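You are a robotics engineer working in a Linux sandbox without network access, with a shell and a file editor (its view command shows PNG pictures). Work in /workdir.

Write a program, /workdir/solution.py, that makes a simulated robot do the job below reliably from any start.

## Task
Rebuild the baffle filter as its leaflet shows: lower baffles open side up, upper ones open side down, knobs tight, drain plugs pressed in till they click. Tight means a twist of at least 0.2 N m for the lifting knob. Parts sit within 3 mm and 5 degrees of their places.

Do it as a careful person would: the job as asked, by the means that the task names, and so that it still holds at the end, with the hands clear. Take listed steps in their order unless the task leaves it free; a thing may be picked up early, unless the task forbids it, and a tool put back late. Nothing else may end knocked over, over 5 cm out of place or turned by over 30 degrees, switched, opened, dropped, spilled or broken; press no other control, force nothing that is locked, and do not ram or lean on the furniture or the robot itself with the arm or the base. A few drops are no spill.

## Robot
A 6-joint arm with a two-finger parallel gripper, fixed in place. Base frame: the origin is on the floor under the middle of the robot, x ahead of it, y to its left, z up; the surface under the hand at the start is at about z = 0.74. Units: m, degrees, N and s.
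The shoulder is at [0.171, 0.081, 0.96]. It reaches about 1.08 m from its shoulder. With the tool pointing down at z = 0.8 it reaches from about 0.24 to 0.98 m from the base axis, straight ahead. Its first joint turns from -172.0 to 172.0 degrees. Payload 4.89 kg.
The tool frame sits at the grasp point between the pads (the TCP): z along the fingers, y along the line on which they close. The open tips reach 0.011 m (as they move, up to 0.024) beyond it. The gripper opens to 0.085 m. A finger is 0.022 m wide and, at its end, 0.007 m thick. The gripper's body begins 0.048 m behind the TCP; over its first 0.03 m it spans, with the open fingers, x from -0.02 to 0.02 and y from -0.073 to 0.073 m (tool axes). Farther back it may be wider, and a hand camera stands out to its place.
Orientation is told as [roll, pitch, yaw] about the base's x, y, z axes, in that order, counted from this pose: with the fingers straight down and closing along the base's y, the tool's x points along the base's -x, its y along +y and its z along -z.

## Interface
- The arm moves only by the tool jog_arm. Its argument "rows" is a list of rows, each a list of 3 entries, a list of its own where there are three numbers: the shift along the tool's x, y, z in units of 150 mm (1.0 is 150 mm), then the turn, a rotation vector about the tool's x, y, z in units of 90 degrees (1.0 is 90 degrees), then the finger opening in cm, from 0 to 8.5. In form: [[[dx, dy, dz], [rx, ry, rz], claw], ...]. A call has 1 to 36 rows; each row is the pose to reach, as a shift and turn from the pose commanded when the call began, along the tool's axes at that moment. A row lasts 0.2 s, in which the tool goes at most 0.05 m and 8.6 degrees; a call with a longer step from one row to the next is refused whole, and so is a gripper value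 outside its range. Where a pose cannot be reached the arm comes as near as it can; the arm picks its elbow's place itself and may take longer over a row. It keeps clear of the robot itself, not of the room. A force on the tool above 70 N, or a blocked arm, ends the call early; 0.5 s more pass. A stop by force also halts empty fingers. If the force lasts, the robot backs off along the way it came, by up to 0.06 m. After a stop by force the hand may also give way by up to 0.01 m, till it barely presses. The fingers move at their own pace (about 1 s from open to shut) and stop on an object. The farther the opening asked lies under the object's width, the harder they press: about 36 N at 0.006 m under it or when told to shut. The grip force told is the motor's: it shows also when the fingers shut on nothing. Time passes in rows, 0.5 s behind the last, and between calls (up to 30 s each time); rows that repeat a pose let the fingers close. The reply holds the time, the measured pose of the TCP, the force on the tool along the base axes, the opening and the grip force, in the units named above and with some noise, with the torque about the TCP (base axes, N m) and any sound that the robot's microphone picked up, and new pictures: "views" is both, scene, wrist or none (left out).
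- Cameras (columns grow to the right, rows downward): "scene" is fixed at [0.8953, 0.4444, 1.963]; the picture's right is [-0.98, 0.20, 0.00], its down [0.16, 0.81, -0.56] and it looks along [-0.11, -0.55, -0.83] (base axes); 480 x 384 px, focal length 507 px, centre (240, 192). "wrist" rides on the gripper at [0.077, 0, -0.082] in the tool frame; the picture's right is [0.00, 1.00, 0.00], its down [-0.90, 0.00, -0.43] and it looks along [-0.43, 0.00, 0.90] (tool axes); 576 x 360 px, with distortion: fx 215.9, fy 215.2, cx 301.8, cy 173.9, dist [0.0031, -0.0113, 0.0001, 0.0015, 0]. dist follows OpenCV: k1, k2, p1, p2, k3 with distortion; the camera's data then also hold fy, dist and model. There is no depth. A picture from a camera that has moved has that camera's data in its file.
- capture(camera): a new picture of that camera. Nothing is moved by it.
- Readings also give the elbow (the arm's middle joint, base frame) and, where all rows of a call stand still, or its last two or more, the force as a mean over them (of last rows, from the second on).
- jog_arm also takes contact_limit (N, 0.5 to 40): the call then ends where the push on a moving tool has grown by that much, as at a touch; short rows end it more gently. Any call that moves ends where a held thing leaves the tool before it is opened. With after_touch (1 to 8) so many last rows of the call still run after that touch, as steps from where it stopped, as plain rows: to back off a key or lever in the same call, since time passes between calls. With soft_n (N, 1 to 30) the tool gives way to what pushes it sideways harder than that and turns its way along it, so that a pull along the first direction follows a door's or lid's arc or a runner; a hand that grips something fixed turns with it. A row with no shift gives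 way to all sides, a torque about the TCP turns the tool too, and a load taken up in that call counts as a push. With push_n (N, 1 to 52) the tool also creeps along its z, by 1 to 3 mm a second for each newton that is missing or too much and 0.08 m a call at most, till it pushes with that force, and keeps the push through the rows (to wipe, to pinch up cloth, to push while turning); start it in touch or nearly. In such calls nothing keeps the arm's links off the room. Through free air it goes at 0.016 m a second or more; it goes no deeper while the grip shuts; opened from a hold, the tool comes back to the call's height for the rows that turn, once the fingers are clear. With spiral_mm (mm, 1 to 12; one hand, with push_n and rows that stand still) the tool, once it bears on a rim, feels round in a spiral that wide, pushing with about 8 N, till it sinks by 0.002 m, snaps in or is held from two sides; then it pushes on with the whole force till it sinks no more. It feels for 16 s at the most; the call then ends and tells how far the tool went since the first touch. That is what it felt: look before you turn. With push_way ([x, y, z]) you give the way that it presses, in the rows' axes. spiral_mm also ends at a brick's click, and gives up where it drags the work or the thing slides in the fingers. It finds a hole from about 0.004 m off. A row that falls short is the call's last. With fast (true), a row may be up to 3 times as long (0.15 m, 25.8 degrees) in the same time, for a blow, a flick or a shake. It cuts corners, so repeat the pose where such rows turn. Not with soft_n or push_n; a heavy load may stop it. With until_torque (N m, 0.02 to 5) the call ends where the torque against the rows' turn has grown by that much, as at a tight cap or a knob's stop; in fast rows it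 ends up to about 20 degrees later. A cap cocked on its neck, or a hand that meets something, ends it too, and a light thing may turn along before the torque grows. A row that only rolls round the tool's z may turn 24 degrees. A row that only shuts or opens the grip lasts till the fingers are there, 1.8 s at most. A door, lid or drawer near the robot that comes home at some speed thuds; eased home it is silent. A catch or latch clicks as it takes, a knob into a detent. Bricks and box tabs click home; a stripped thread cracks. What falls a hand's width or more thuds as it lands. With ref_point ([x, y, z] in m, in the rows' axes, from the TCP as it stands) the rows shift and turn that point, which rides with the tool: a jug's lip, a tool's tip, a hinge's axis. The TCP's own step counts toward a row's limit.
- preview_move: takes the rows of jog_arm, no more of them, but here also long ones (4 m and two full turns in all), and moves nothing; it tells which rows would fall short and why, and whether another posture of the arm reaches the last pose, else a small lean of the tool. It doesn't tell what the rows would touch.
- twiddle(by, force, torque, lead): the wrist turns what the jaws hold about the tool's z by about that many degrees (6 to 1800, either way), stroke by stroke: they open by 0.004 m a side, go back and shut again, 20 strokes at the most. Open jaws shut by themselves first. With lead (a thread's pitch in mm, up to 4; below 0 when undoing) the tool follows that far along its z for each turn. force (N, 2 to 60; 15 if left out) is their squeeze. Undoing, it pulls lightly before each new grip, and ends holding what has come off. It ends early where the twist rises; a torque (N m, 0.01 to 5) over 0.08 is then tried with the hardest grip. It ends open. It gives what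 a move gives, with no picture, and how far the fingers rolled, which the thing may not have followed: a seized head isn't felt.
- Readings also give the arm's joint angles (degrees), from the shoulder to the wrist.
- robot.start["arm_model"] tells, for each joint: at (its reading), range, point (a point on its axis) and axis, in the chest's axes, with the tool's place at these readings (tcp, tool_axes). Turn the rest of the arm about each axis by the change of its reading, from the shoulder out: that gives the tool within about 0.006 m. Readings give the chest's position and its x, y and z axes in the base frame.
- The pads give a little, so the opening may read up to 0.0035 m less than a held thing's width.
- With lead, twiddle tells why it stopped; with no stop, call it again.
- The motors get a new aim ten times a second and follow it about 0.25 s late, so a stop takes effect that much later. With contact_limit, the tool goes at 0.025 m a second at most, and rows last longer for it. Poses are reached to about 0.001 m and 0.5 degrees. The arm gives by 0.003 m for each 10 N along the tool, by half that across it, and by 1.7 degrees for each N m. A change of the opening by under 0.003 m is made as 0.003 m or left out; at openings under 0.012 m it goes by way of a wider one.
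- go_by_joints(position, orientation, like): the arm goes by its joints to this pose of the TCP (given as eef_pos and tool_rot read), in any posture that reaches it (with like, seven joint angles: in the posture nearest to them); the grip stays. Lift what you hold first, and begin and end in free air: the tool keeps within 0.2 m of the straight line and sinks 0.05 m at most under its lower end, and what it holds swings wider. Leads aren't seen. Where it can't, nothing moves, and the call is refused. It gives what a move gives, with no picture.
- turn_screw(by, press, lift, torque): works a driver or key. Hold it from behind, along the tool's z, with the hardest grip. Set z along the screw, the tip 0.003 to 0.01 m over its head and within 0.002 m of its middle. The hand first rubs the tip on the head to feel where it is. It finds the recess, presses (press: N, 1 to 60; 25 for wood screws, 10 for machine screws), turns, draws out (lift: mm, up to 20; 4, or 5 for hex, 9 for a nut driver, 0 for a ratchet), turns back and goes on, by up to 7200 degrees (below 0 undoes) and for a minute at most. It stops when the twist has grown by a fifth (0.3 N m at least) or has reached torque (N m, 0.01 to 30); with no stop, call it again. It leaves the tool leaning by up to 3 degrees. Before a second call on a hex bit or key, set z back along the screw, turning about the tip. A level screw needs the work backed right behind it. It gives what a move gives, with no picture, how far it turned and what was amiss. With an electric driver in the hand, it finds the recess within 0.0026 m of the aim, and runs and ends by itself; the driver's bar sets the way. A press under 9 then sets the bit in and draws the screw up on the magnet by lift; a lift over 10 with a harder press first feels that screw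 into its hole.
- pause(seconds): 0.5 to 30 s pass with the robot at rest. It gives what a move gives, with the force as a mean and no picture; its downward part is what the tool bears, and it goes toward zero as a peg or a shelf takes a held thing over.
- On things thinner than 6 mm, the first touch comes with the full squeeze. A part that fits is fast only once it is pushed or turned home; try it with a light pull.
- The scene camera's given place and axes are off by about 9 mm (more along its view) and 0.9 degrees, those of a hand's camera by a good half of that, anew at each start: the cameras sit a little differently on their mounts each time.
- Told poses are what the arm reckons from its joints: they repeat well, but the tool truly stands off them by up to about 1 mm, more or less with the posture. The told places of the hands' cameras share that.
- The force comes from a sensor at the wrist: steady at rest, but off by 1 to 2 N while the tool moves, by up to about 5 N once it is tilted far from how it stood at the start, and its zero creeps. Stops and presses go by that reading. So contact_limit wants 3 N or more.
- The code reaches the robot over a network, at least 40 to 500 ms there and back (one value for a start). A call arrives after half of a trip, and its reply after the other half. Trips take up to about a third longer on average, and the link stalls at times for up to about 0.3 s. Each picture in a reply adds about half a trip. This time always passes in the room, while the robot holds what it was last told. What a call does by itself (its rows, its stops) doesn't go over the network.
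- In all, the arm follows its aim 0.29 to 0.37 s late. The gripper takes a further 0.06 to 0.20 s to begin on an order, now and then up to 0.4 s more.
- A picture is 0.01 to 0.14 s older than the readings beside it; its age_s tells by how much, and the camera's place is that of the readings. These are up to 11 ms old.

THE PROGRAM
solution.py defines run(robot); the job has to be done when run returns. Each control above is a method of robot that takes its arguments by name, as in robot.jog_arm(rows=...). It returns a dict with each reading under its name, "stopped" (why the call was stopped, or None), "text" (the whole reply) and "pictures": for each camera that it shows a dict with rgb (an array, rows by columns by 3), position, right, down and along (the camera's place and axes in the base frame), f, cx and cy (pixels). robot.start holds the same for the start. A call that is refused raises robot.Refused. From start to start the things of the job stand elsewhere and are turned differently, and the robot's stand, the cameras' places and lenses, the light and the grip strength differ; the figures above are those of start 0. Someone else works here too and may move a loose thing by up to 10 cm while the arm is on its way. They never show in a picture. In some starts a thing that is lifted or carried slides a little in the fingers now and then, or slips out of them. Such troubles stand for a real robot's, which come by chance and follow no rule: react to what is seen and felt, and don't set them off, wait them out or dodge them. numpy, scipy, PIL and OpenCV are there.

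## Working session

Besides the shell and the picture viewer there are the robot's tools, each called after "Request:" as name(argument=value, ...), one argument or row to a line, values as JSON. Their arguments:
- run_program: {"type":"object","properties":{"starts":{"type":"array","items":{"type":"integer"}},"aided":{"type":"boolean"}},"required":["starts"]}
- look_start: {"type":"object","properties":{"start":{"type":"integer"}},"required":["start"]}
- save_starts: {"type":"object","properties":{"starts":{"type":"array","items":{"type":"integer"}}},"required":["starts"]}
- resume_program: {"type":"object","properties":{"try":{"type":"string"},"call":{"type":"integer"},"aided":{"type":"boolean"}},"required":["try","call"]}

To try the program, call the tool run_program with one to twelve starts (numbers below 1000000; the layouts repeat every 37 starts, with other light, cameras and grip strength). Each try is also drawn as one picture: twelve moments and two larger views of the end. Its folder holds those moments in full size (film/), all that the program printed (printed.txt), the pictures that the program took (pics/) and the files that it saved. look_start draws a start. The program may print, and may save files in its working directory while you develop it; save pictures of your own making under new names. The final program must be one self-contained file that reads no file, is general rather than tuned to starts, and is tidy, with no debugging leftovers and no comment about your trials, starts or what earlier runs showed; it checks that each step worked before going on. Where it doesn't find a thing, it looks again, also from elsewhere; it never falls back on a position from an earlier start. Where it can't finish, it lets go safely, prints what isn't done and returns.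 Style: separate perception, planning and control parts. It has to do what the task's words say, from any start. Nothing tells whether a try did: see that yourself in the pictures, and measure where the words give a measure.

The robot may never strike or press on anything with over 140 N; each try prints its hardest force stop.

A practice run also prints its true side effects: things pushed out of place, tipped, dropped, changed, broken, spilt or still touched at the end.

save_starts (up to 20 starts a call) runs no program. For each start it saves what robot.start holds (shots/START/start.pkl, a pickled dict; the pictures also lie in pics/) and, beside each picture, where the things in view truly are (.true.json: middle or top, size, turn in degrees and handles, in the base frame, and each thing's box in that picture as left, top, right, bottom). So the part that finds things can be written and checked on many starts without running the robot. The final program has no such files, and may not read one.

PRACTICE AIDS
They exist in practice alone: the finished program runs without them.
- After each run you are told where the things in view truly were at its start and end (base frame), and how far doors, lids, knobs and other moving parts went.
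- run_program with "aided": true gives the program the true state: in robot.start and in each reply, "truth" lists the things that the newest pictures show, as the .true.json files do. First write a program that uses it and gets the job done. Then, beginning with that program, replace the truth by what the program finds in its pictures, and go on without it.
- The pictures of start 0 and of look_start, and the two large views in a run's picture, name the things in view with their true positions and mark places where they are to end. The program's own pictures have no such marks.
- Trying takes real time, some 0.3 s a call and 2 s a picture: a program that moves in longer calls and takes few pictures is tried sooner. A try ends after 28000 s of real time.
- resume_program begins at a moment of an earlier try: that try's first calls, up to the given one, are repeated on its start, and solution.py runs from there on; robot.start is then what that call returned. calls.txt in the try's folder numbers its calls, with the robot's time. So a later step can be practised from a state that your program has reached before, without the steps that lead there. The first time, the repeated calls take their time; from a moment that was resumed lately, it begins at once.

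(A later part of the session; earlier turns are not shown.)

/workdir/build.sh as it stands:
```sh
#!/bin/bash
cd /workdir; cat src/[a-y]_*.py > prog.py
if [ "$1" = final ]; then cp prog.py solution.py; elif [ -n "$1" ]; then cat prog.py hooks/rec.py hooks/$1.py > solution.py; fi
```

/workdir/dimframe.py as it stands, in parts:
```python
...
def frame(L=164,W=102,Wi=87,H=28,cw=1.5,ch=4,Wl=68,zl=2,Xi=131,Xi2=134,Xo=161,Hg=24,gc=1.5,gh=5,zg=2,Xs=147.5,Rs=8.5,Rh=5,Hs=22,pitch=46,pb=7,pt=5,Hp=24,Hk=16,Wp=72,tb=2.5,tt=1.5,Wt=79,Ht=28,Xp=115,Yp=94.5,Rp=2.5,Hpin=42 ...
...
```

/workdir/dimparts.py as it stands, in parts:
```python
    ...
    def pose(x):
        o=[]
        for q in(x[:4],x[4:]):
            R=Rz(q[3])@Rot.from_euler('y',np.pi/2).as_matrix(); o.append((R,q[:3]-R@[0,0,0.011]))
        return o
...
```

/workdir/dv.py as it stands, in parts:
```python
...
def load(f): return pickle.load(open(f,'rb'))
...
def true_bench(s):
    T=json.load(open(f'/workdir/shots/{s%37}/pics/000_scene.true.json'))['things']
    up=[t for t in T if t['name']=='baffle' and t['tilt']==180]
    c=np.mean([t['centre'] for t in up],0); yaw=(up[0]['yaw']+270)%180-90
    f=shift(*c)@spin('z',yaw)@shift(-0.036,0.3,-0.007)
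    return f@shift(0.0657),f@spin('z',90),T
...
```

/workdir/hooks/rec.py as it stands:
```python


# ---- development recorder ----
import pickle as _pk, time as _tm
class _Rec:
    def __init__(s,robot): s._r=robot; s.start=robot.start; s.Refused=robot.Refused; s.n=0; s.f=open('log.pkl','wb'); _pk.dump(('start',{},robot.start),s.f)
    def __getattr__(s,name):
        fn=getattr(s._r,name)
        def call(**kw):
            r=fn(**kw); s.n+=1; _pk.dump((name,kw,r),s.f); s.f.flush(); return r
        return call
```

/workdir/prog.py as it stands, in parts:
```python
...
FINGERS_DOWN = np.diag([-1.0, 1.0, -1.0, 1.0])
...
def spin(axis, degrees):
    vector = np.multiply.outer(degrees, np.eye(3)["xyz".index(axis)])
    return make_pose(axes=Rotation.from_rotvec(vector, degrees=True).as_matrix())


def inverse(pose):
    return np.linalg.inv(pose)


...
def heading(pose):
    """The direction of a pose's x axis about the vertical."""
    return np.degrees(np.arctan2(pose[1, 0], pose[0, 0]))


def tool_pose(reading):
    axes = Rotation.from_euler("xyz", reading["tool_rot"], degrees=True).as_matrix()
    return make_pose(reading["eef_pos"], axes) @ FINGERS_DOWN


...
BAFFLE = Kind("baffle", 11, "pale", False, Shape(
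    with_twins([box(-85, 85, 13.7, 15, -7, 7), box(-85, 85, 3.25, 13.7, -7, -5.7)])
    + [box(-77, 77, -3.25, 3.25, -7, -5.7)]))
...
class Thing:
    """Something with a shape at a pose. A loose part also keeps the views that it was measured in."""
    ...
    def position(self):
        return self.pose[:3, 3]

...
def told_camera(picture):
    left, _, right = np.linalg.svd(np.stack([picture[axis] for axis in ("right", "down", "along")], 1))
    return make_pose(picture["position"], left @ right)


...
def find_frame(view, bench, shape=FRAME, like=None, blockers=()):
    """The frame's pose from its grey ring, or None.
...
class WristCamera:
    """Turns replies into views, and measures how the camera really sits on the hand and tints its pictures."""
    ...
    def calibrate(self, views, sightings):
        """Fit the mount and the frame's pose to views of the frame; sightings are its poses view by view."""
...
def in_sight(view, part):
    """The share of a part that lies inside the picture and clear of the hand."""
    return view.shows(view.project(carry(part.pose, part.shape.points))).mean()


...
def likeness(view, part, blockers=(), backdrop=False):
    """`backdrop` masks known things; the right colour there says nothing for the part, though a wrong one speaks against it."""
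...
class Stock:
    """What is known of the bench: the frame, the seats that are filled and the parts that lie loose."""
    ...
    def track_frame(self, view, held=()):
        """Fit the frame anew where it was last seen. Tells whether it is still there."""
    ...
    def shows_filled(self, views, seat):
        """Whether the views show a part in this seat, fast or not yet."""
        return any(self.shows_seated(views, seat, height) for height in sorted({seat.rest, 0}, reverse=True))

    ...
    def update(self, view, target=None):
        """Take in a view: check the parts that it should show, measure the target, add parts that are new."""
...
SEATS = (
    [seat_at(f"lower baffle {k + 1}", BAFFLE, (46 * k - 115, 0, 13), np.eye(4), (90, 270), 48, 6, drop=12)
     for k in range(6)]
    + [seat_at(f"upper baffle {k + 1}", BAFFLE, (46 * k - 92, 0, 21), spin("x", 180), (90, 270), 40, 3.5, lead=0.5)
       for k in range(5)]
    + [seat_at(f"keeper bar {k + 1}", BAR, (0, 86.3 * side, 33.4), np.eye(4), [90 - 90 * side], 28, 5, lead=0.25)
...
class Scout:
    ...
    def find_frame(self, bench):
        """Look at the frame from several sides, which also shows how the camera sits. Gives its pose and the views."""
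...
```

View /workdir/v/a.png

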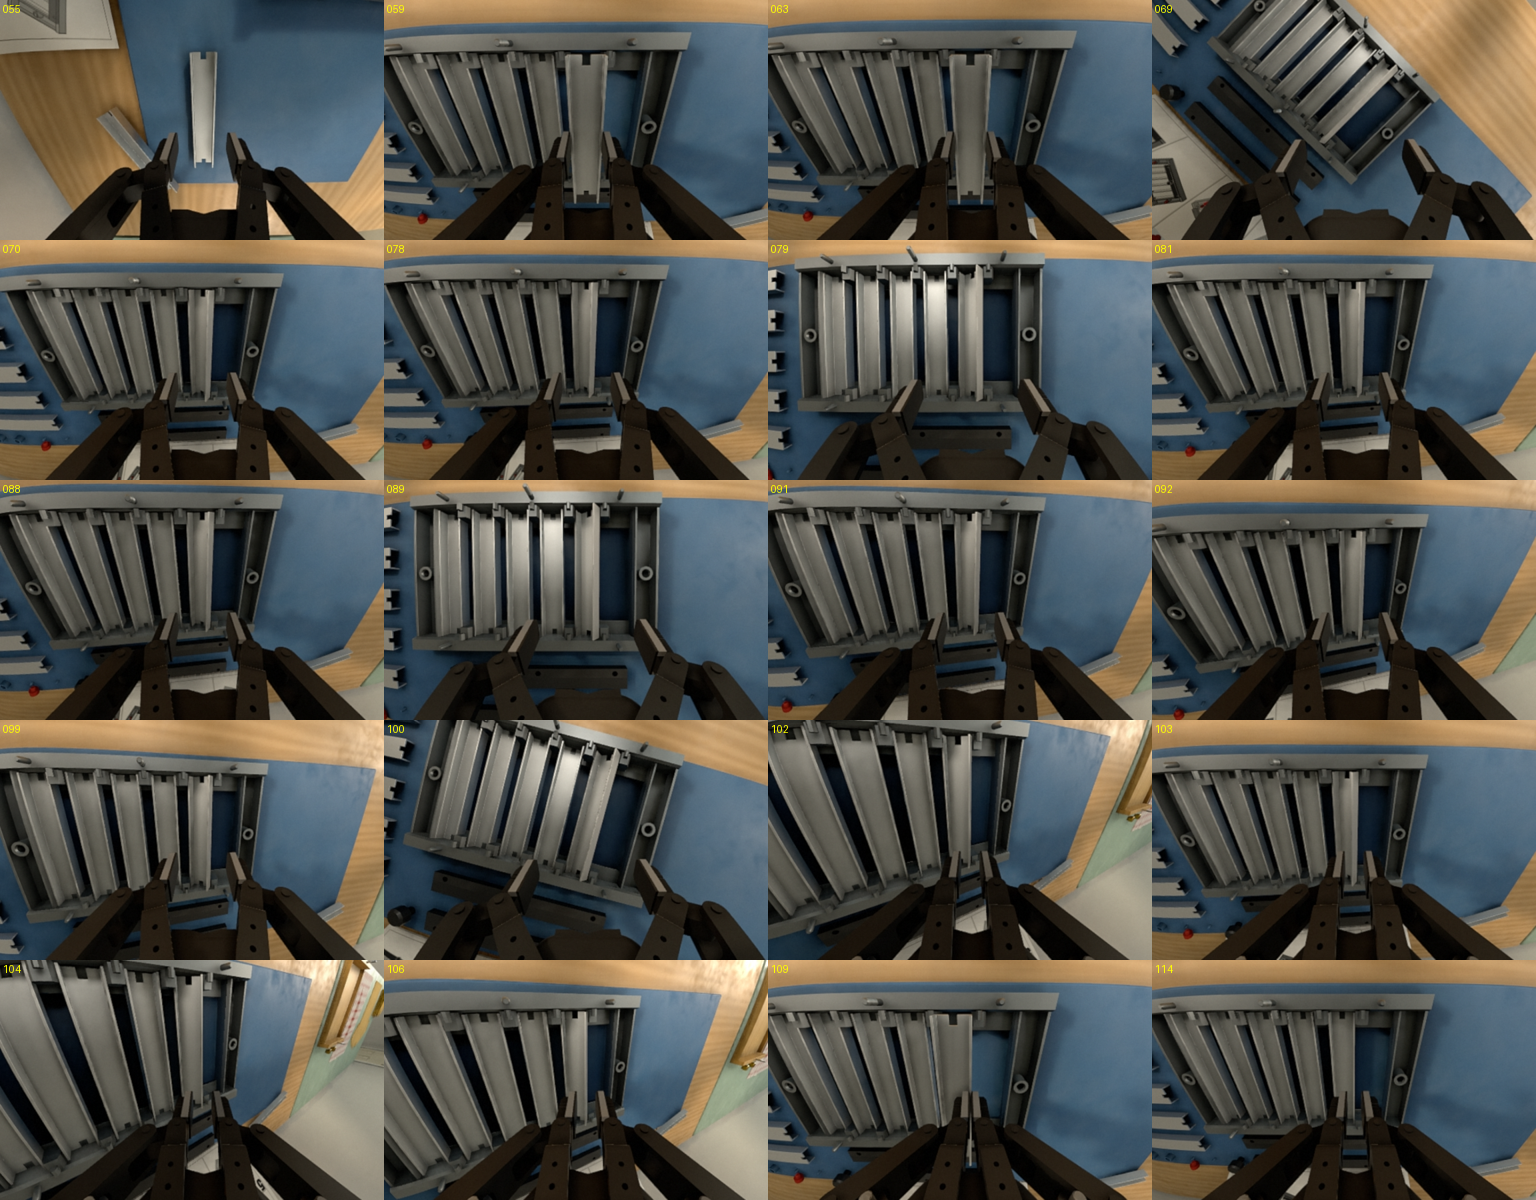

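```bash
cd /workdir && ./build.sh final && python3 tidy.py && cp solution.py final_v2.py && md5sum solution.py
```

```text
unused [('run', 2257)]
longest 128 4
[]
[(2245, 'print(f"{seat.name}: {setback}")'), (2267, 'print(f"Stopped: {trouble}.")'), (2272, 'print(f"Not done: {\', \'.join(seat.name for seat in to_do)}." if to_do else "The filter is rebuilt.")')]
62235558d5734a35ba17ad6d4e09c038  solution.py
```

Request:
run_program(
  starts=[308,309,310,311,312,313,314,315,316,317,318,319],
)

```text
start 308: the program ran to its end; ended at 731 s after 251 calls; force stops 0; side effects: none; picture: runs/043_start308/film.png
truly, at the start (base frame, m): baffle middle [0.728, -0.17, 0.757], turned -45.0 degrees; baffle middle [0.771, -0.212, 0.757], turned -45.0 degrees; baffle middle [0.813, -0.255, 0.757], turned -45.0 degrees; baffle middle [0.856, -0.297, 0.757], turned -45.0 degrees; baffle middle [0.911, -0.319, 0.757], turned -46.0 degrees; baffle middle [0.94, -0.382, 0.757], turned -45.0 degrees; baffle middle [0.304, -0.594, 0.757], turned 135.0 degrees; baffle middle [0.346, -0.636, 0.757], turned 135.0 degrees; baffle middle [0.389, -0.679, 0.757], turned 135.0 degrees; baffle middle [0.431, -0.721, 0.757], turned 135.0 degrees; baffle middle [0.474, -0.764, 0.757], turned 135.0 degrees; keeper bar middle [0.681, -0.547, 0.755], turned -135.0 degrees; keeper bar middle [0.726, -0.591, 0.755], turned 45.0 degrees; lifting knob middle [0.568, -0.752, 0.763], turned -135.0 degrees; lifting knob middle [0.334, -0.807, 0.763], turned 76.0 degrees; drain plug middle [0.465, -0.884, 0.758], turned -15.0 degrees
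truly, at the end (base frame, m): baffle middle [0.494, -0.522, 0.763], turned -135.0 degrees; baffle middle [0.526, -0.489, 0.763], turned -135.0 degrees; baffle middle [0.559, -0.457, 0.763], turned 45.0 degrees; baffle middle [0.592, -0.425, 0.763], turned -135.0 degrees; baffle middle [0.625, -0.392, 0.763], turned -135.0 degrees; baffle middle [0.658, -0.36, 0.763], turned -135.0 degrees; baffle middle [0.51, -0.505, 0.771], turned -135.0 degrees; baffle middle [0.543, -0.473, 0.771], turned -135.0 degrees; baffle middle [0.576, -0.441, 0.771], turned -135.0 degrees; baffle middle [0.608, -0.409, 0.771], turned -135.0 degrees; baffle middle [0.641, -0.376, 0.771], turned -136.0 degrees; keeper bar middle [0.515, -0.38, 0.783], turned -135.0 degrees; keeper bar middle [0.636, -0.502, 0.783], turned 45.0 degrees; lifting knob middle [0.641, -0.507, 0.802], turned -147.0 degrees; lifting knob middle [0.509, -0.374, 0.802], turned 76.0 degrees; drain plug middle [0.68, -0.337, 0.774], turned -73.0 degrees
drain plug 1: the fingers met something beside the drain plug
drain plug 1: the drain plug cannot be seated as it is held
The filter is rebuilt.

start 309: the program ran to its end; ended at 1817 s after 499 calls; force stops 0; side effects: none; picture: runs/043_start309/film.png
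truly, at the start (base frame, m): baffle middle [0.764, -0.135, 0.757], turned -45.0 degrees; baffle middle [0.806, -0.177, 0.757], turned -45.0 degrees; baffle middle [0.848, -0.219, 0.757], turned -45.0 degrees; baffle middle [0.891, -0.262, 0.757], turned -45.0 degrees; baffle middle [0.933, -0.304, 0.757], turned -45.0 degrees; baffle middle [0.976, -0.347, 0.757], turned -45.0 degrees; baffle middle [0.339, -0.559, 0.757], turned 135.0 degrees; baffle middle [0.382, -0.601, 0.757], turned 135.0 degrees; baffle middle [0.424, -0.644, 0.757], turned 135.0 degrees; baffle middle [0.467, -0.686, 0.757], turned 135.0 degrees; baffle middle [0.509, -0.728, 0.757], turned 135.0 degrees; keeper bar middle [0.717, -0.512, 0.755], turned -135.0 degrees; keeper bar middle [0.761, -0.556, 0.755], turned 45.0 degrees; lifting knob middle [0.608, -0.644, 0.763], turned -125.0 degrees; lifting knob middle [0.437, -0.829, 0.763], turned -162.0 degrees; drain plug middle [0.502, -0.565, 0.758], turned 43.0 degrees
truly, at the end (base frame, m): baffle middle [0.53, -0.487, 0.763], turned -135.0 degrees; baffle middle [0.563, -0.455, 0.763], turned 45.0 degrees; baffle middle [0.595, -0.422, 0.763], turned -135.0 degrees; baffle middle [0.628, -0.39, 0.763], turned -135.0 degrees; baffle middle [0.661, -0.357, 0.763], turned -135.0 degrees; baffle middle [0.692, -0.325, 0.763], turned -135.0 degrees; baffle middle [0.547, -0.471, 0.771], turned -135.0 degrees; baffle middle [0.579, -0.438, 0.771], turned -135.0 degrees; baffle middle [0.612, -0.406, 0.771], turned -135.0 degrees; baffle middle [0.504, -0.653, 0.757], turned 139.0 degrees; baffle middle [0.677, -0.341, 0.771], turned -135.0 degrees; keeper bar middle [0.55, -0.346, 0.783], turned -135.0 degrees; keeper bar middle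 [0.673, -0.467, 0.783], turned 45.0 degrees; lifting knob middle [0.545, -0.34, 0.802], turned -142.0 degrees; lifting knob middle [0.678, -0.472, 0.802], turned -174.0 degrees; drain plug middle [0.419, -0.58, 0.758], turned -75.0 degrees
upper baffle 4: stopped in row 6: the held thing left the tool; the commanded pose is now the measured one
drain plug 1: the jaws missed the drain plug
drain plug 1: the fingers met something beside the drain plug
drain plug 1: the fingers met something beside the drain plug
drain plug 1: the fingers met something beside the drain plug
drain plug 1: the fingers met something beside the drain plug
drain plug 1: the jaws missed the drain plug
drain plug 1: the jaws missed the drain plug
drain plug 1: the jaws missed the drain plug
drain plug 2: no drain plug is found that the hand can take
drain plug 2: no drain plug is found that the hand can take
drain plug 2: no drain plug is found that the hand can take
drain plug 2: no drain plug is found that the hand can take
drain plug 2: no drain plug is found that the hand can take
drain plug 2: the drain plug cannot be taken
drain plug 2: no drain plug is found that the hand can take
drain plug 2: no drain plug is found that the hand can take
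drain plug 2: no drain plug is found that the hand can take
drain plug 2: no drain plug is found that the hand can take
drain plug 2: no drain plug is found that the hand can take
drain plug 2: the jaws missed the drain plug
drain plug 2: the drain plug cannot be taken
Stopped: it took too many moves.
Not done: drain plug 2.

start 310: the program ran to its end; ended at 667 s after 236 calls; force stops 0; side effects: none; picture: runs/043_start310/film.png
truly, at the start (base frame, m): baffle middle [0.496, 0.429, 0.755], turned -159.0 degrees; baffle middle [0.595, 0.445, 0.757], turned 0.0 degrees; baffle middle [0.655, 0.445, 0.757], turned 0.0 degrees; baffle middle [0.715, 0.445, 0.757], turned 0.0 degrees; baffle middle [0.775, 0.445, 0.757], turned 0.0 degrees; baffle middle [0.873, 0.497, 0.754], turned -180.0 degrees; baffle middle [0.535, -0.155, 0.757], turned -180.0 degrees; baffle middle [0.595, -0.155, 0.757], turned -180.0 degrees; baffle middle [0.655, -0.155, 0.757], turned -180.0 degrees; baffle middle [0.715, -0.155, 0.757], turned -180.0 degrees; baffle middle [0.775, -0.155, 0.757], turned -180.0 degrees; keeper bar middle [0.769, 0.145, 0.755], turned -90.0 degrees; keeper bar middle [0.831, 0.145, 0.755], turned 90.0 degrees; lifting knob middle [0.833, -0.08, 0.763], turned -90.0 degrees; lifting knob middle [0.876, -0.237, 0.753], turned 80.0 degrees; drain plug middle [0.58, -0.265, 0.758], turned -157.0 degrees
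truly, at the end (base frame, m): baffle middle [0.619, 0.03, 0.763], turned 90.0 degrees; baffle middle [0.62, 0.077, 0.763], turned 90.0 degrees; baffle middle [0.62, 0.123, 0.763], turned -90.0 degrees; baffle middle [0.619, 0.168, 0.763], turned -90.0 degrees; baffle middle [0.619, 0.214, 0.763], turned -90.0 degrees; baffle middle [0.619, 0.26, 0.763], turned -90.0 degrees; baffle middle [0.619, 0.053, 0.771], turned 90.0 degrees; baffle middle [0.62, 0.099, 0.771], turned -90.0 degrees; baffle middle [0.619, 0.146, 0.771], turned -90.0 degrees; baffle middle [0.619, 0.191, 0.771], turned -90.0 degrees; baffle middle [0.619, 0.238, 0.771], turned -90.0 degrees; keeper bar middle [0.533, 0.145, 0.783], turned -90.0 degrees; keeper bar middle [0.706, 0.145, 0.783], turned 90.0 degrees; lifting knob middle [0.525, 0.145, 0.802], turned -109.0 degrees; lifting knob middle [0.713, 0.146, 0.802], turned 87.0 degrees; drain plug middle [0.618, 0.293, 0.774], turned -76.0 degrees
lower baffle 1: the jaws missed the baffle
The filter is rebuilt.

start 311: the program ran to its end; ended at 796 s after 257 calls; force stops 0; side effects: none; picture: runs/043_start311/film.png
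truly, at the start (base frame, m): baffle middle [0.49, 0.391, 0.755], turned 48.0 degrees; baffle middle [0.595, 0.395, 0.757], turned 0.0 degrees; baffle middle [0.655, 0.445, 0.757], turned -168.0 degrees; baffle middle [0.715, 0.395, 0.757], turned 0.0 degrees; baffle middle [0.775, 0.395, 0.757], turned 0.0 degrees; baffle middle [0.835, 0.395, 0.757], turned 0.0 degrees; baffle middle [0.535, -0.205, 0.757], turned -180.0 degrees; baffle middle [0.595, -0.205, 0.757], turned -180.0 degrees; baffle middle [0.655, -0.205, 0.757], turned -180.0 degrees; baffle middle [0.715, -0.205, 0.757], turned -180.0 degrees; baffle middle [0.775, -0.205, 0.757], turned -180.0 degrees; keeper bar middle [0.769, 0.095, 0.755], turned -90.0 degrees; keeper bar middle [0.831, 0.095, 0.755], turned 90.0 degrees; lifting knob middle [0.8, -0.082, 0.763], turned 42.0 degrees; lifting knob middle [0.86, -0.341, 0.763], turned -165.0 degrees; drain plug middle [0.872, -0.23, 0.752], turned 2.0 degrees
truly, at the end (base frame, m): baffle middle [0.619, -0.02, 0.763], turned 90.0 degrees; baffle middle [0.619, 0.026, 0.763], turned -90.0 degrees; baffle middle [0.62, 0.072, 0.763], turned 90.0 degrees; baffle middle [0.619, 0.118, 0.763], turned -90.0 degrees; baffle middle [0.619, 0.164, 0.763], turned -90.0 degrees; baffle middle [0.619, 0.21, 0.763], turned -90.0 degrees; baffle middle [0.619, 0.003, 0.771], turned -90.0 degrees; baffle middle [0.62, 0.049, 0.771], turned -90.0 degrees; baffle middle [0.62, 0.094, 0.771], turned -90.0 degrees; baffle middle [0.619, 0.14, 0.771], turned -90.0 degrees; baffle middle [0.62, 0.187, 0.771], turned -90.0 degrees; keeper bar middle [0.532, 0.095, 0.783], turned -90.0 degrees; keeper bar middle [0.705, 0.095, 0.783], turned 90.0 degrees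; lifting knob middle [0.525, 0.095, 0.802], turned 34.0 degrees; lifting knob middle [0.713, 0.095, 0.802], turned -166.0 degrees; drain plug middle [0.619, 0.242, 0.774], turned -134.0 degrees
upper baffle 5: stopped in row 7: the held thing left the tool; the commanded pose is now the measured one
knob 2: stopped in row 8: the held thing left the tool; the commanded pose is now the measured one
The filter is rebuilt.

start 312: the program ran to its end; ended at 931 s after 285 calls; force stops 0; side effects: none; picture: runs/043_start312/film.png
truly, at the start (base frame, m): baffle middle [0.667, -0.172, 0.756], turned -2.0 degrees; baffle middle [0.771, -0.212, 0.757], turned -45.0 degrees; baffle middle [0.813, -0.255, 0.757], turned -45.0 degrees; baffle middle [0.856, -0.297, 0.757], turned -45.0 degrees; baffle middle [0.898, -0.339, 0.757], turned -45.0 degrees; baffle middle [0.94, -0.382, 0.757], turned -45.0 degrees; baffle middle [0.304, -0.594, 0.757], turned 135.0 degrees; baffle middle [0.346, -0.636, 0.757], turned 135.0 degrees; baffle middle [0.389, -0.679, 0.757], turned 135.0 degrees; baffle middle [0.431, -0.721, 0.757], turned 135.0 degrees; baffle middle [0.474, -0.764, 0.757], turned 135.0 degrees; keeper bar middle [0.681, -0.547, 0.755], turned -135.0 degrees; keeper bar middle [0.726, -0.591, 0.755], turned 45.0 degrees; lifting knob middle [0.586, -0.735, 0.763], turned -44.0 degrees; lifting knob middle [0.565, -0.812, 0.753], turned 35.0 degrees; drain plug middle [0.463, -0.602, 0.758], turned -135.0 degrees
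truly, at the end (base frame, m): baffle middle [0.494, -0.522, 0.763], turned 45.0 degrees; baffle middle [0.528, -0.49, 0.763], turned -135.0 degrees; baffle middle [0.56, -0.458, 0.763], turned -135.0 degrees; baffle middle [0.592, -0.425, 0.763], turned -135.0 degrees; baffle middle [0.625, -0.393, 0.763], turned -135.0 degrees; baffle middle [0.657, -0.36, 0.763], turned -135.0 degrees; baffle middle [0.511, -0.506, 0.771], turned -135.0 degrees; baffle middle [0.543, -0.474, 0.771], turned -135.0 degrees; baffle middle [0.576, -0.441, 0.771], turned -135.0 degrees; baffle middle [0.608, -0.409, 0.771], turned -135.0 degrees; baffle middle [0.641, -0.377, 0.771], turned -135.0 degrees; keeper bar middle [0.515, -0.381, 0.783], turned -135.0 degrees; keeper bar middle [0.637, -0.503, 0.783], turned 45.0 degrees; lifting knob middle [0.509, -0.375, 0.802], turned -114.0 degrees; lifting knob middle [0.642, -0.508, 0.802], turned 9.0 degrees; drain plug middle [0.68, -0.337, 0.774], turned 148.0 degrees
lower baffle 1: the jaws missed the baffle
lower baffle 1: the baffle is not as it was seen
The filter is rebuilt.

start 313: the program ran to its end; ended at 769 s after 248 calls; force stops 0; side effects: none; picture: runs/043_start313/film.png
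truly, at the start (base frame, m): baffle middle [0.678, -0.108, 0.757], turned -54.0 degrees; baffle middle [0.718, -0.186, 0.757], turned 120.0 degrees; baffle middle [0.778, -0.219, 0.757], turned -45.0 degrees; baffle middle [0.82, -0.262, 0.757], turned -45.0 degrees; baffle middle [0.863, -0.304, 0.757], turned -45.0 degrees; baffle middle [0.905, -0.347, 0.757], turned -45.0 degrees; baffle middle [0.269, -0.559, 0.757], turned 135.0 degrees; baffle middle [0.311, -0.601, 0.757], turned 135.0 degrees; baffle middle [0.353, -0.644, 0.757], turned 135.0 degrees; baffle middle [0.396, -0.686, 0.757], turned 135.0 degrees; baffle middle [0.438, -0.728, 0.757], turned 135.0 degrees; keeper bar middle [0.646, -0.512, 0.755], turned -135.0 degrees; keeper bar middle [0.69, -0.556, 0.755], turned 45.0 degrees; lifting knob middle [0.532, -0.716, 0.763], turned -135.0 degrees; lifting knob middle [0.464, -0.892, 0.753], turned 74.0 degrees; drain plug middle [0.365, -0.495, 0.758], turned 111.0 degrees
truly, at the end (base frame, m): baffle middle [0.459, -0.487, 0.763], turned -135.0 degrees; baffle middle [0.491, -0.455, 0.763], turned 45.0 degrees; baffle middle [0.524, -0.422, 0.763], turned 45.0 degrees; baffle middle [0.556, -0.39, 0.763], turned -135.0 degrees; baffle middle [0.589, -0.357, 0.763], turned -135.0 degrees; baffle middle [0.622, -0.325, 0.763], turned -135.0 degrees; baffle middle [0.474, -0.471, 0.771], turned -135.0 degrees; baffle middle [0.508, -0.439, 0.771], turned -135.0 degrees; baffle middle [0.54, -0.406, 0.771], turned -135.0 degrees; baffle middle [0.573, -0.374, 0.771], turned -135.0 degrees; baffle middle [0.605, -0.341, 0.771], turned -135.0 degrees; keeper bar middle [0.479, -0.345, 0.783], turned -135.0 degrees; keeper bar middle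 [0.601, -0.468, 0.783], turned 45.0 degrees; lifting knob middle [0.474, -0.339, 0.802], turned -143.0 degrees; lifting knob middle [0.606, -0.473, 0.802], turned 55.0 degrees; drain plug middle [0.644, -0.302, 0.774], turned 144.0 degrees
keeper bar 1: stopped in row 8: the held thing left the tool; the commanded pose is now the measured one
The filter is rebuilt.

start 314: the program ran to its end; ended at 760 s after 269 calls; force stops 0; side effects: none; picture: runs/043_start314/film.png
truly, at the start (base frame, m): baffle middle [0.535, 0.395, 0.757], turned 0.0 degrees; baffle middle [0.595, 0.395, 0.757], turned 0.0 degrees; baffle middle [0.655, 0.395, 0.757], turned 0.0 degrees; baffle middle [0.715, 0.395, 0.757], turned 0.0 degrees; baffle middle [0.774, 0.333, 0.757], turned 180.0 degrees; baffle middle [0.835, 0.395, 0.757], turned 0.0 degrees; baffle middle [0.535, -0.205, 0.757], turned -180.0 degrees; baffle middle [0.595, -0.205, 0.757], turned -180.0 degrees; baffle middle [0.655, -0.205, 0.757], turned -180.0 degrees; baffle middle [0.715, -0.205, 0.757], turned -180.0 degrees; baffle middle [0.775, -0.205, 0.757], turned -180.0 degrees; keeper bar middle [0.769, 0.095, 0.755], turned -90.0 degrees; keeper bar middle [0.831, 0.095, 0.755], turned 90.0 degrees; lifting knob middle [0.833, -0.13, 0.763], turned -90.0 degrees; lifting knob middle [0.825, -0.274, 0.764], turned 110.0 degrees; drain plug middle [0.676, -0.319, 0.758], turned -170.0 degrees
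truly, at the end (base frame, m): baffle middle [0.62, -0.02, 0.763], turned -90.0 degrees; baffle middle [0.619, 0.026, 0.763], turned -90.0 degrees; baffle middle [0.62, 0.071, 0.763], turned 90.0 degrees; baffle middle [0.62, 0.118, 0.763], turned -90.0 degrees; baffle middle [0.619, 0.164, 0.763], turned 90.0 degrees; baffle middle [0.619, 0.21, 0.763], turned -90.0 degrees; baffle middle [0.619, 0.002, 0.771], turned -90.0 degrees; baffle middle [0.619, 0.049, 0.771], turned -90.0 degrees; baffle middle [0.619, 0.094, 0.771], turned -90.0 degrees; baffle middle [0.619, 0.14, 0.771], turned -90.0 degrees; baffle middle [0.619, 0.186, 0.771], turned -90.0 degrees; keeper bar middle [0.533, 0.095, 0.783], turned -90.0 degrees; keeper bar middle [0.705, 0.096, 0.783], turned 90.0 degrees; lifting knob middle [0.525, 0.095, 0.802], turned -102.0 degrees; lifting knob middle [0.713, 0.095, 0.802], turned 108.0 degrees; drain plug middle [0.619, 0.242, 0.774], turned 45.0 degrees
lower baffle 2: the fingers met something beside the baffle
upper baffle 1: stopped in row 5: the held thing left the tool; the commanded pose is now the measured one
The filter is rebuilt.

start 315: the program ran to its end; ended at 774 s after 241 calls; force stops 0; side effects: none; picture: runs/043_start315/film.png
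truly, at the start (base frame, m): baffle middle [0.764, -0.134, 0.757], turned -45.0 degrees; baffle middle [0.806, -0.177, 0.757], turned -45.0 degrees; baffle middle [0.849, -0.219, 0.757], turned -45.0 degrees; baffle middle [0.891, -0.262, 0.757], turned -45.0 degrees; baffle middle [0.933, -0.304, 0.757], turned -45.0 degrees; baffle middle [0.976, -0.346, 0.757], turned -45.0 degrees; baffle middle [0.339, -0.559, 0.757], turned 135.0 degrees; baffle middle [0.382, -0.601, 0.757], turned 135.0 degrees; baffle middle [0.424, -0.643, 0.757], turned 135.0 degrees; baffle middle [0.467, -0.686, 0.757], turned 135.0 degrees; baffle middle [0.509, -0.728, 0.757], turned 135.0 degrees; keeper bar middle [0.717, -0.512, 0.755], turned -135.0 degrees; keeper bar middle [0.761, -0.556, 0.755], turned 45.0 degrees; lifting knob middle [0.621, -0.668, 0.763], turned -66.0 degrees; lifting knob middle [0.358, -0.752, 0.763], turned -93.0 degrees; drain plug middle [0.465, -0.835, 0.758], turned -72.0 degrees
truly, at the end (base frame, m): baffle middle [0.53, -0.487, 0.763], turned -135.0 degrees; baffle middle [0.563, -0.455, 0.763], turned 45.0 degrees; baffle middle [0.595, -0.422, 0.763], turned -135.0 degrees; baffle middle [0.627, -0.391, 0.763], turned -135.0 degrees; baffle middle [0.66, -0.357, 0.763], turned -135.0 degrees; baffle middle [0.692, -0.324, 0.763], turned -135.0 degrees; baffle middle [0.546, -0.471, 0.771], turned -135.0 degrees; baffle middle [0.579, -0.438, 0.771], turned -135.0 degrees; baffle middle [0.612, -0.406, 0.771], turned -135.0 degrees; baffle middle [0.644, -0.373, 0.771], turned -135.0 degrees; baffle middle [0.676, -0.34, 0.771], turned -135.0 degrees; keeper bar middle [0.55, -0.346, 0.783], turned -135.0 degrees; keeper bar middle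 [0.672, -0.466, 0.783], turned 45.0 degrees; lifting knob middle [0.678, -0.472, 0.802], turned -81.0 degrees; lifting knob middle [0.545, -0.339, 0.802], turned -91.0 degrees; drain plug middle [0.715, -0.302, 0.774], turned 90.0 degrees
drain plug 2: the fingers met something beside the drain plug
drain plug 2: the fingers met something beside the drain plug
The filter is rebuilt.

start 316: the program ran to its end; ended at 781 s after 249 calls; force stops 0; side effects: none; picture: runs/043_start316/film.png
truly, at the start (base frame, m): baffle middle [0.542, 0.534, 0.757], turned -173.0 degrees; baffle middle [0.595, 0.445, 0.757], turned 0.0 degrees; baffle middle [0.655, 0.445, 0.757], turned 0.0 degrees; baffle middle [0.715, 0.445, 0.757], turned 0.0 degrees; baffle middle [0.775, 0.445, 0.757], turned 0.0 degrees; baffle middle [0.835, 0.445, 0.757], turned 0.0 degrees; baffle middle [0.535, -0.155, 0.757], turned -180.0 degrees; baffle middle [0.595, -0.155, 0.757], turned -180.0 degrees; baffle middle [0.655, -0.155, 0.757], turned -180.0 degrees; baffle middle [0.715, -0.155, 0.757], turned -180.0 degrees; baffle middle [0.775, -0.155, 0.757], turned -180.0 degrees; keeper bar middle [0.769, 0.145, 0.755], turned -90.0 degrees; keeper bar middle [0.831, 0.145, 0.755], turned 90.0 degrees; lifting knob middle [0.794, -0.022, 0.763], turned 140.0 degrees; lifting knob middle [0.623, -0.274, 0.763], turned -21.0 degrees; drain plug middle [0.861, -0.282, 0.758], turned -94.0 degrees
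truly, at the end (base frame, m): baffle middle [0.619, 0.076, 0.763], turned 90.0 degrees; baffle middle [0.62, 0.03, 0.763], turned -90.0 degrees; baffle middle [0.619, 0.122, 0.763], turned -90.0 degrees; baffle middle [0.62, 0.168, 0.763], turned -90.0 degrees; baffle middle [0.62, 0.214, 0.763], turned -90.0 degrees; baffle middle [0.619, 0.26, 0.763], turned -90.0 degrees; baffle middle [0.619, 0.053, 0.771], turned -90.0 degrees; baffle middle [0.619, 0.099, 0.771], turned -90.0 degrees; baffle middle [0.619, 0.145, 0.771], turned -90.0 degrees; baffle middle [0.619, 0.191, 0.771], turned -90.0 degrees; baffle middle [0.62, 0.237, 0.771], turned -90.0 degrees; keeper bar middle [0.533, 0.144, 0.783], turned -90.0 degrees; keeper bar middle [0.705, 0.146, 0.783], turned 90.0 degrees; lifting knob middle [0.713, 0.145, 0.802], turned 127.0 degrees; lifting knob middle [0.525, 0.145, 0.802], turned -17.0 degrees; drain plug middle [0.619, 0.292, 0.774], turned -134.0 degrees
lower baffle 4: the baffle cannot be seated as it is held
The filter is rebuilt.

start 317: the program ran to its end; ended at 738 s after 254 calls; force stops 0; side effects: none; picture: runs/043_start317/film.png
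truly, at the start (base frame, m): baffle middle [0.799, -0.028, 0.757], turned -45.0 degrees; baffle middle [0.841, -0.071, 0.757], turned -45.0 degrees; baffle middle [0.884, -0.113, 0.757], turned -45.0 degrees; baffle middle [0.926, -0.156, 0.757], turned -45.0 degrees; baffle middle [0.969, -0.198, 0.757], turned -45.0 degrees; baffle middle [1.066, -0.227, 0.757], turned 138.0 degrees; baffle middle [0.375, -0.453, 0.757], turned 135.0 degrees; baffle middle [0.417, -0.495, 0.757], turned 135.0 degrees; baffle middle [0.46, -0.537, 0.757], turned 135.0 degrees; baffle middle [0.502, -0.58, 0.757], turned 135.0 degrees; baffle middle [0.544, -0.622, 0.757], turned 135.0 degrees; keeper bar middle [0.752, -0.406, 0.755], turned -135.0 degrees; keeper bar middle [0.796, -0.45, 0.755], turned 45.0 degrees; lifting knob middle [0.633, -0.518, 0.763], turned -81.0 degrees; lifting knob middle [0.413, -0.703, 0.753], turned 34.0 degrees; drain plug middle [0.498, -0.746, 0.758], turned 158.0 degrees
truly, at the end (base frame, m): baffle middle [0.566, -0.382, 0.763], turned 45.0 degrees; baffle middle [0.598, -0.349, 0.763], turned -135.0 degrees; baffle middle [0.63, -0.317, 0.763], turned -135.0 degrees; baffle middle [0.663, -0.284, 0.763], turned -135.0 degrees; baffle middle [0.696, -0.251, 0.763], turned -135.0 degrees; baffle middle [0.727, -0.219, 0.763], turned -135.0 degrees; baffle middle [0.582, -0.366, 0.771], turned 45.0 degrees; baffle middle [0.614, -0.333, 0.771], turned -135.0 degrees; baffle middle [0.647, -0.3, 0.771], turned -135.0 degrees; baffle middle [0.679, -0.268, 0.771], turned -135.0 degrees; baffle middle [0.712, -0.236, 0.771], turned -135.0 degrees; keeper bar middle [0.585, -0.239, 0.783], turned -135.0 degrees; keeper bar middle [0.708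, -0.361, 0.783], turned 45.0 degrees; lifting knob middle [0.58, -0.234, 0.802], turned -96.0 degrees; lifting knob middle [0.713, -0.367, 0.802], turned 38.0 degrees; drain plug middle [0.751, -0.196, 0.774], turned 180.0 degrees
lower baffle 3: stopped in row 5: the held thing left the tool; the commanded pose is now the measured one
The filter is rebuilt.

start 318: the program ran to its end; ended at 720 s after 254 calls; force stops 0; side effects: none; picture: runs/043_start318/film.png
truly, at the start (base frame, m): baffle middle [0.764, -0.134, 0.757], turned -45.0 degrees; baffle middle [0.777, -0.202, 0.757], turned -48.0 degrees; baffle middle [0.849, -0.219, 0.757], turned -45.0 degrees; baffle middle [0.952, -0.184, 0.757], turned 138.0 degrees; baffle middle [0.988, -0.24, 0.757], turned 138.0 degrees; baffle middle [0.976, -0.346, 0.757], turned -45.0 degrees; baffle middle [0.339, -0.559, 0.757], turned 135.0 degrees; baffle middle [0.382, -0.601, 0.757], turned 135.0 degrees; baffle middle [0.424, -0.643, 0.757], turned 135.0 degrees; baffle middle [0.467, -0.686, 0.757], turned 135.0 degrees; baffle middle [0.509, -0.728, 0.757], turned 135.0 degrees; keeper bar middle [0.717, -0.512, 0.755], turned -135.0 degrees; keeper bar middle [0.761, -0.556, 0.755], turned 45.0 degrees; lifting knob middle [0.637, -0.674, 0.763], turned -94.0 degrees; lifting knob middle [0.306, -0.804, 0.753], turned -10.0 degrees; drain plug middle [0.396, -0.823, 0.751], turned -92.0 degrees
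truly, at the end (base frame, m): baffle middle [0.529, -0.488, 0.763], turned -135.0 degrees; baffle middle [0.563, -0.455, 0.763], turned 45.0 degrees; baffle middle [0.596, -0.423, 0.763], turned -135.0 degrees; baffle middle [0.628, -0.389, 0.763], turned 45.0 degrees; baffle middle [0.66, -0.358, 0.763], turned 45.0 degrees; baffle middle [0.691, -0.325, 0.763], turned -135.0 degrees; baffle middle [0.547, -0.471, 0.771], turned -135.0 degrees; baffle middle [0.579, -0.439, 0.771], turned -135.0 degrees; baffle middle [0.611, -0.406, 0.771], turned -135.0 degrees; baffle middle [0.644, -0.374, 0.771], turned -135.0 degrees; baffle middle [0.677, -0.341, 0.771], turned -135.0 degrees; keeper bar middle [0.55, -0.346, 0.783], turned -135.0 degrees; keeper bar middle [0.672, -0.467, 0.783], turned 45.0 degrees; lifting knob middle [0.545, -0.339, 0.802], turned -109.0 degrees; lifting knob middle [0.678, -0.472, 0.802], turned 124.0 degrees; drain plug middle [0.507, -0.51, 0.774], turned 12.0 degrees
lower baffle 2: the fingers met something beside the baffle
The filter is rebuilt.

start 319: the program ran to its end; ended at 834 s after 285 calls; force stops 0; side effects: none; picture: runs/043_start319/film.png
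truly, at the start (base frame, m): baffle middle [0.52, 0.598, 0.757], turned -159.0 degrees; baffle middle [0.595, 0.545, 0.757], turned 0.0 degrees; baffle middle [0.655, 0.545, 0.757], turned 0.0 degrees; baffle middle [0.715, 0.545, 0.757], turned 0.0 degrees; baffle middle [0.775, 0.545, 0.757], turned 0.0 degrees; baffle middle [0.835, 0.545, 0.757], turned 0.0 degrees; baffle middle [0.535, -0.055, 0.757], turned -180.0 degrees; baffle middle [0.595, -0.055, 0.757], turned -180.0 degrees; baffle middle [0.655, -0.055, 0.757], turned -180.0 degrees; baffle middle [0.715, -0.055, 0.757], turned -180.0 degrees; baffle middle [0.775, -0.055, 0.757], turned -180.0 degrees; keeper bar middle [0.769, 0.245, 0.755], turned -90.0 degrees; keeper bar middle [0.831, 0.245, 0.755], turned 90.0 degrees; lifting knob middle [0.802, 0.061, 0.763], turned -10.0 degrees; lifting knob middle [0.717, -0.176, 0.763], turned -160.0 degrees; drain plug middle [0.668, -0.165, 0.758], turned -15.0 degrees
truly, at the end (base frame, m): baffle middle [0.619, 0.13, 0.763], turned -90.0 degrees; baffle middle [0.619, 0.177, 0.763], turned -90.0 degrees; baffle middle [0.619, 0.222, 0.763], turned -90.0 degrees; baffle middle [0.619, 0.269, 0.763], turned -90.0 degrees; baffle middle [0.619, 0.315, 0.763], turned -90.0 degrees; baffle middle [0.619, 0.361, 0.763], turned -90.0 degrees; baffle middle [0.619, 0.154, 0.771], turned -90.0 degrees; baffle middle [0.62, 0.199, 0.771], turned -90.0 degrees; baffle middle [0.619, 0.246, 0.771], turned -90.0 degrees; baffle middle [0.619, 0.292, 0.771], turned -90.0 degrees; baffle middle [0.618, 0.337, 0.771], turned -90.0 degrees; keeper bar middle [0.533, 0.246, 0.783], turned -90.0 degrees; keeper bar middle [0.705, 0.245, 0.783], turned 90.0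 degrees; lifting knob middle [0.713, 0.245, 0.802], turned -19.0 degrees; lifting knob middle [0.525, 0.245, 0.802], turned -145.0 degrees; drain plug middle [0.619, 0.098, 0.774], turned -165.0 degrees
lower baffle 6: the baffle has left the jaws
upper baffle 2: stopped in row 7: the held thing left the tool; the commanded pose is now the measured one
upper baffle 2: the jaws missed the baffle
upper baffle 2: the jaws missed the baffle
upper baffle 2: the jaws missed the baffle
upper baffle 2: the jaws missed the baffle
The filter is rebuilt.
```

```bash
cd /workdir && cat > pm.py <<'E'
import sys,glob
from PIL import Image,ImageDraw
run,a,b=sys.argv[1],int(sys.argv[2]),int(sys.argv[3]); w=int(sys.argv[4]) if len(sys.argv)>4 else 384; h=w*5//8; c=1536//w
fs=sorted(glob.glob(f'runs/{run}/pics/*_wrist.png'))[a:b]
W=Image.new('RGB',(c*w,-(-len(fs)//c)*h))
for i,f in enumerate(fs):
    m=Image.open(f).convert('RGB').resize((w,h)); ImageDraw.Draw(m).text((3,3),f"{a+i}: {f[-13:-10]}",fill=(255,255,0)); W.paste(m,((i%c)*w,(i//c)*h))
W.save('v/a.png')
E
python3 pm.py 043_start309 32 48
```

```text
(no output)
```

View /workdir/v/a.png

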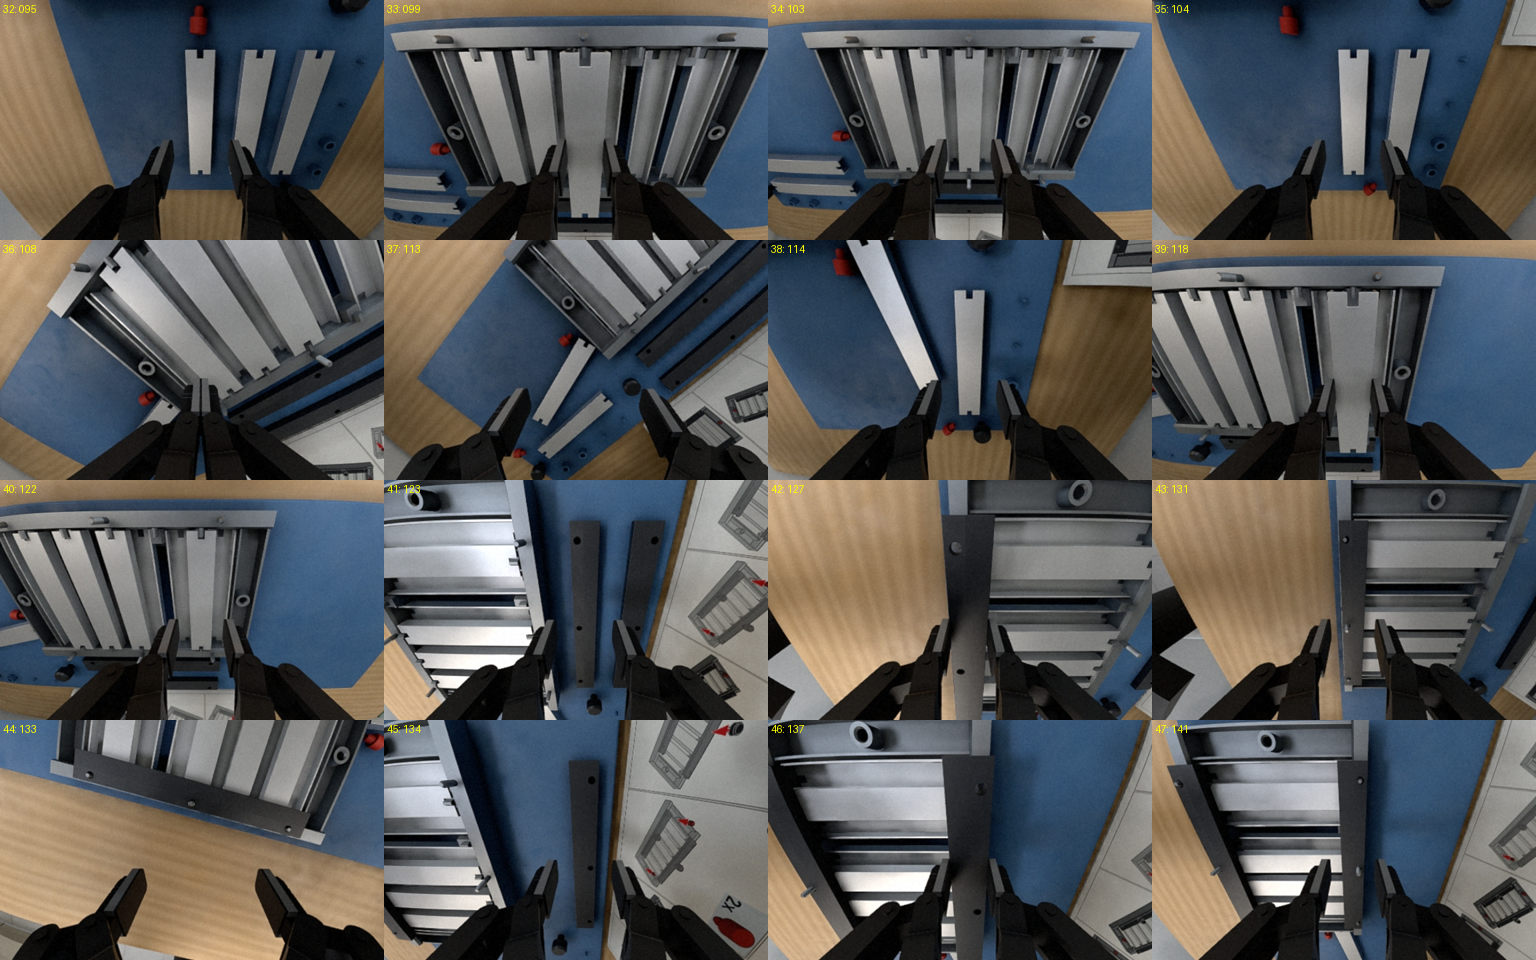

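```bash
cd /workdir && export OMP_NUM_THREADS=1 OPENBLAS_NUM_THREADS=1; cat >> dv.py <<'E'
class Pics:
    """A try without a log: views rebuilt from its saved pictures."""
    def __init__(s,run,first=(0,1,2,3)):
        s.files=sorted(glob.glob(f'/workdir/runs/{run}/pics/*_wrist.png')); n=int(run.split('start')[1]); S0=load(f'/workdir/shots/{n%37}/start.pkl')
        s.S0=S0; s.told=inverse(tool_pose(S0))@told_camera(S0['pictures']['wrist'])
        s.cam=WristCamera(s.reply(0)); s.bench,frame,s.T=true_bench(n)
        V=[s.view(i) for i in first]; F=[find_frame(v,s.bench) for v in V]; ok=[i for i in range(len(V)) if F[i] is not None]
        s.frame=s.cam.calibrate([V[i] for i in ok],[F[i] for i in ok])
    def reply(s,i,w=.085):
        p=json.load(open(s.files[i][:-3]+'json')); p['rgb']=cv2.imread(s.files[i])[:,:,::-1].copy(); t=told_camera(p)@inverse(s.told)
        return dict(eef_pos=t[:3,3],tool_rot=Rotation.from_matrix((t@inverse(FINGERS_DOWN))[:3,:3]).as_euler('xyz',degrees=True),gripper_width=w,pictures={'wrist':p})
    def view(s,i,w=.085): return s.cam.view(s.reply(i,w))
E
cat > t28.py <<'E'
from dv import *
P=Pics('043_start309'); print(P.frame[:3,3],heading(P.frame))
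for flip in (0,180):
    st=Stock(P.bench,P.frame@spin('z',flip)); print('seat1',(st.frame.pose@SEATS[0].poses[0])[:3,3]); 
    if (st.frame.pose@SEATS[0].poses[0])[0,3]>.6: continue
    st.filled=list(SEATS[:9]); v=P.view(37); print(st.track_frame(v),st.shows_filled([v],SEATS[9]))
    part=Thing(BAFFLE.shape,st.frame.pose@SEATS[9].poses[0],BAFFLE); print('in sight',in_sight(v,part),likeness(v,part,st.assembly))
    print([ (i,round(in_sight(P.view(i,.037),Thing(SEATS[k].kind.shape,st.frame.pose@SEATS[k].poses[0])),2)) for i,k in ((34,8),(40,10),(43,11),(47,12))])
    st.update(v); print([(p.kind.name,p.position.round(3)) for p in st.loose])
E
python3 t28.py; grep -h -B2 ' inspect ' runs/03[012]*/trace.txt | grep -c 'shows_seated True'; ls v/state_* | wc -l
```

```text
[ 0.6121 -0.4038  0.75  ] 45.04257396189179
seat1 [ 0.5308 -0.4852  0.763 ]
True False
in sight 0.09259259259259259 Likeness(score=np.float64(12.300324222193177), edges=np.float64(0.6100216148128784), colour=np.float64(1.0))
[(34, np.float64(1.0)), (40, np.float64(1.0)), (43, np.float64(1.0)), (47, np.float64(1.0))]
[('keeper bar', array([ 0.718, -0.51 ,  0.755])), ('keeper bar', array([ 0.762, -0.554,  0.755])), ('baffle', array([ 0.511, -0.726,  0.757])), ('baffle', array([ 0.492, -0.64 ,  0.757])), ('knob', array([ 0.61 , -0.642,  0.768])), ('drain plug', array([ 0.499, -0.565,  0.758])), ('drain plug', array([ 0.398, -0.791,  0.758]))]
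seat1 [ 0.6933 -0.3224  0.763 ]
2
26
```

```bash
cd /workdir && ls runs/043_start309/pics/*_wrist.png | wc -l; python3 pm.py 043_start309 58 88 307
```

```text
245
```

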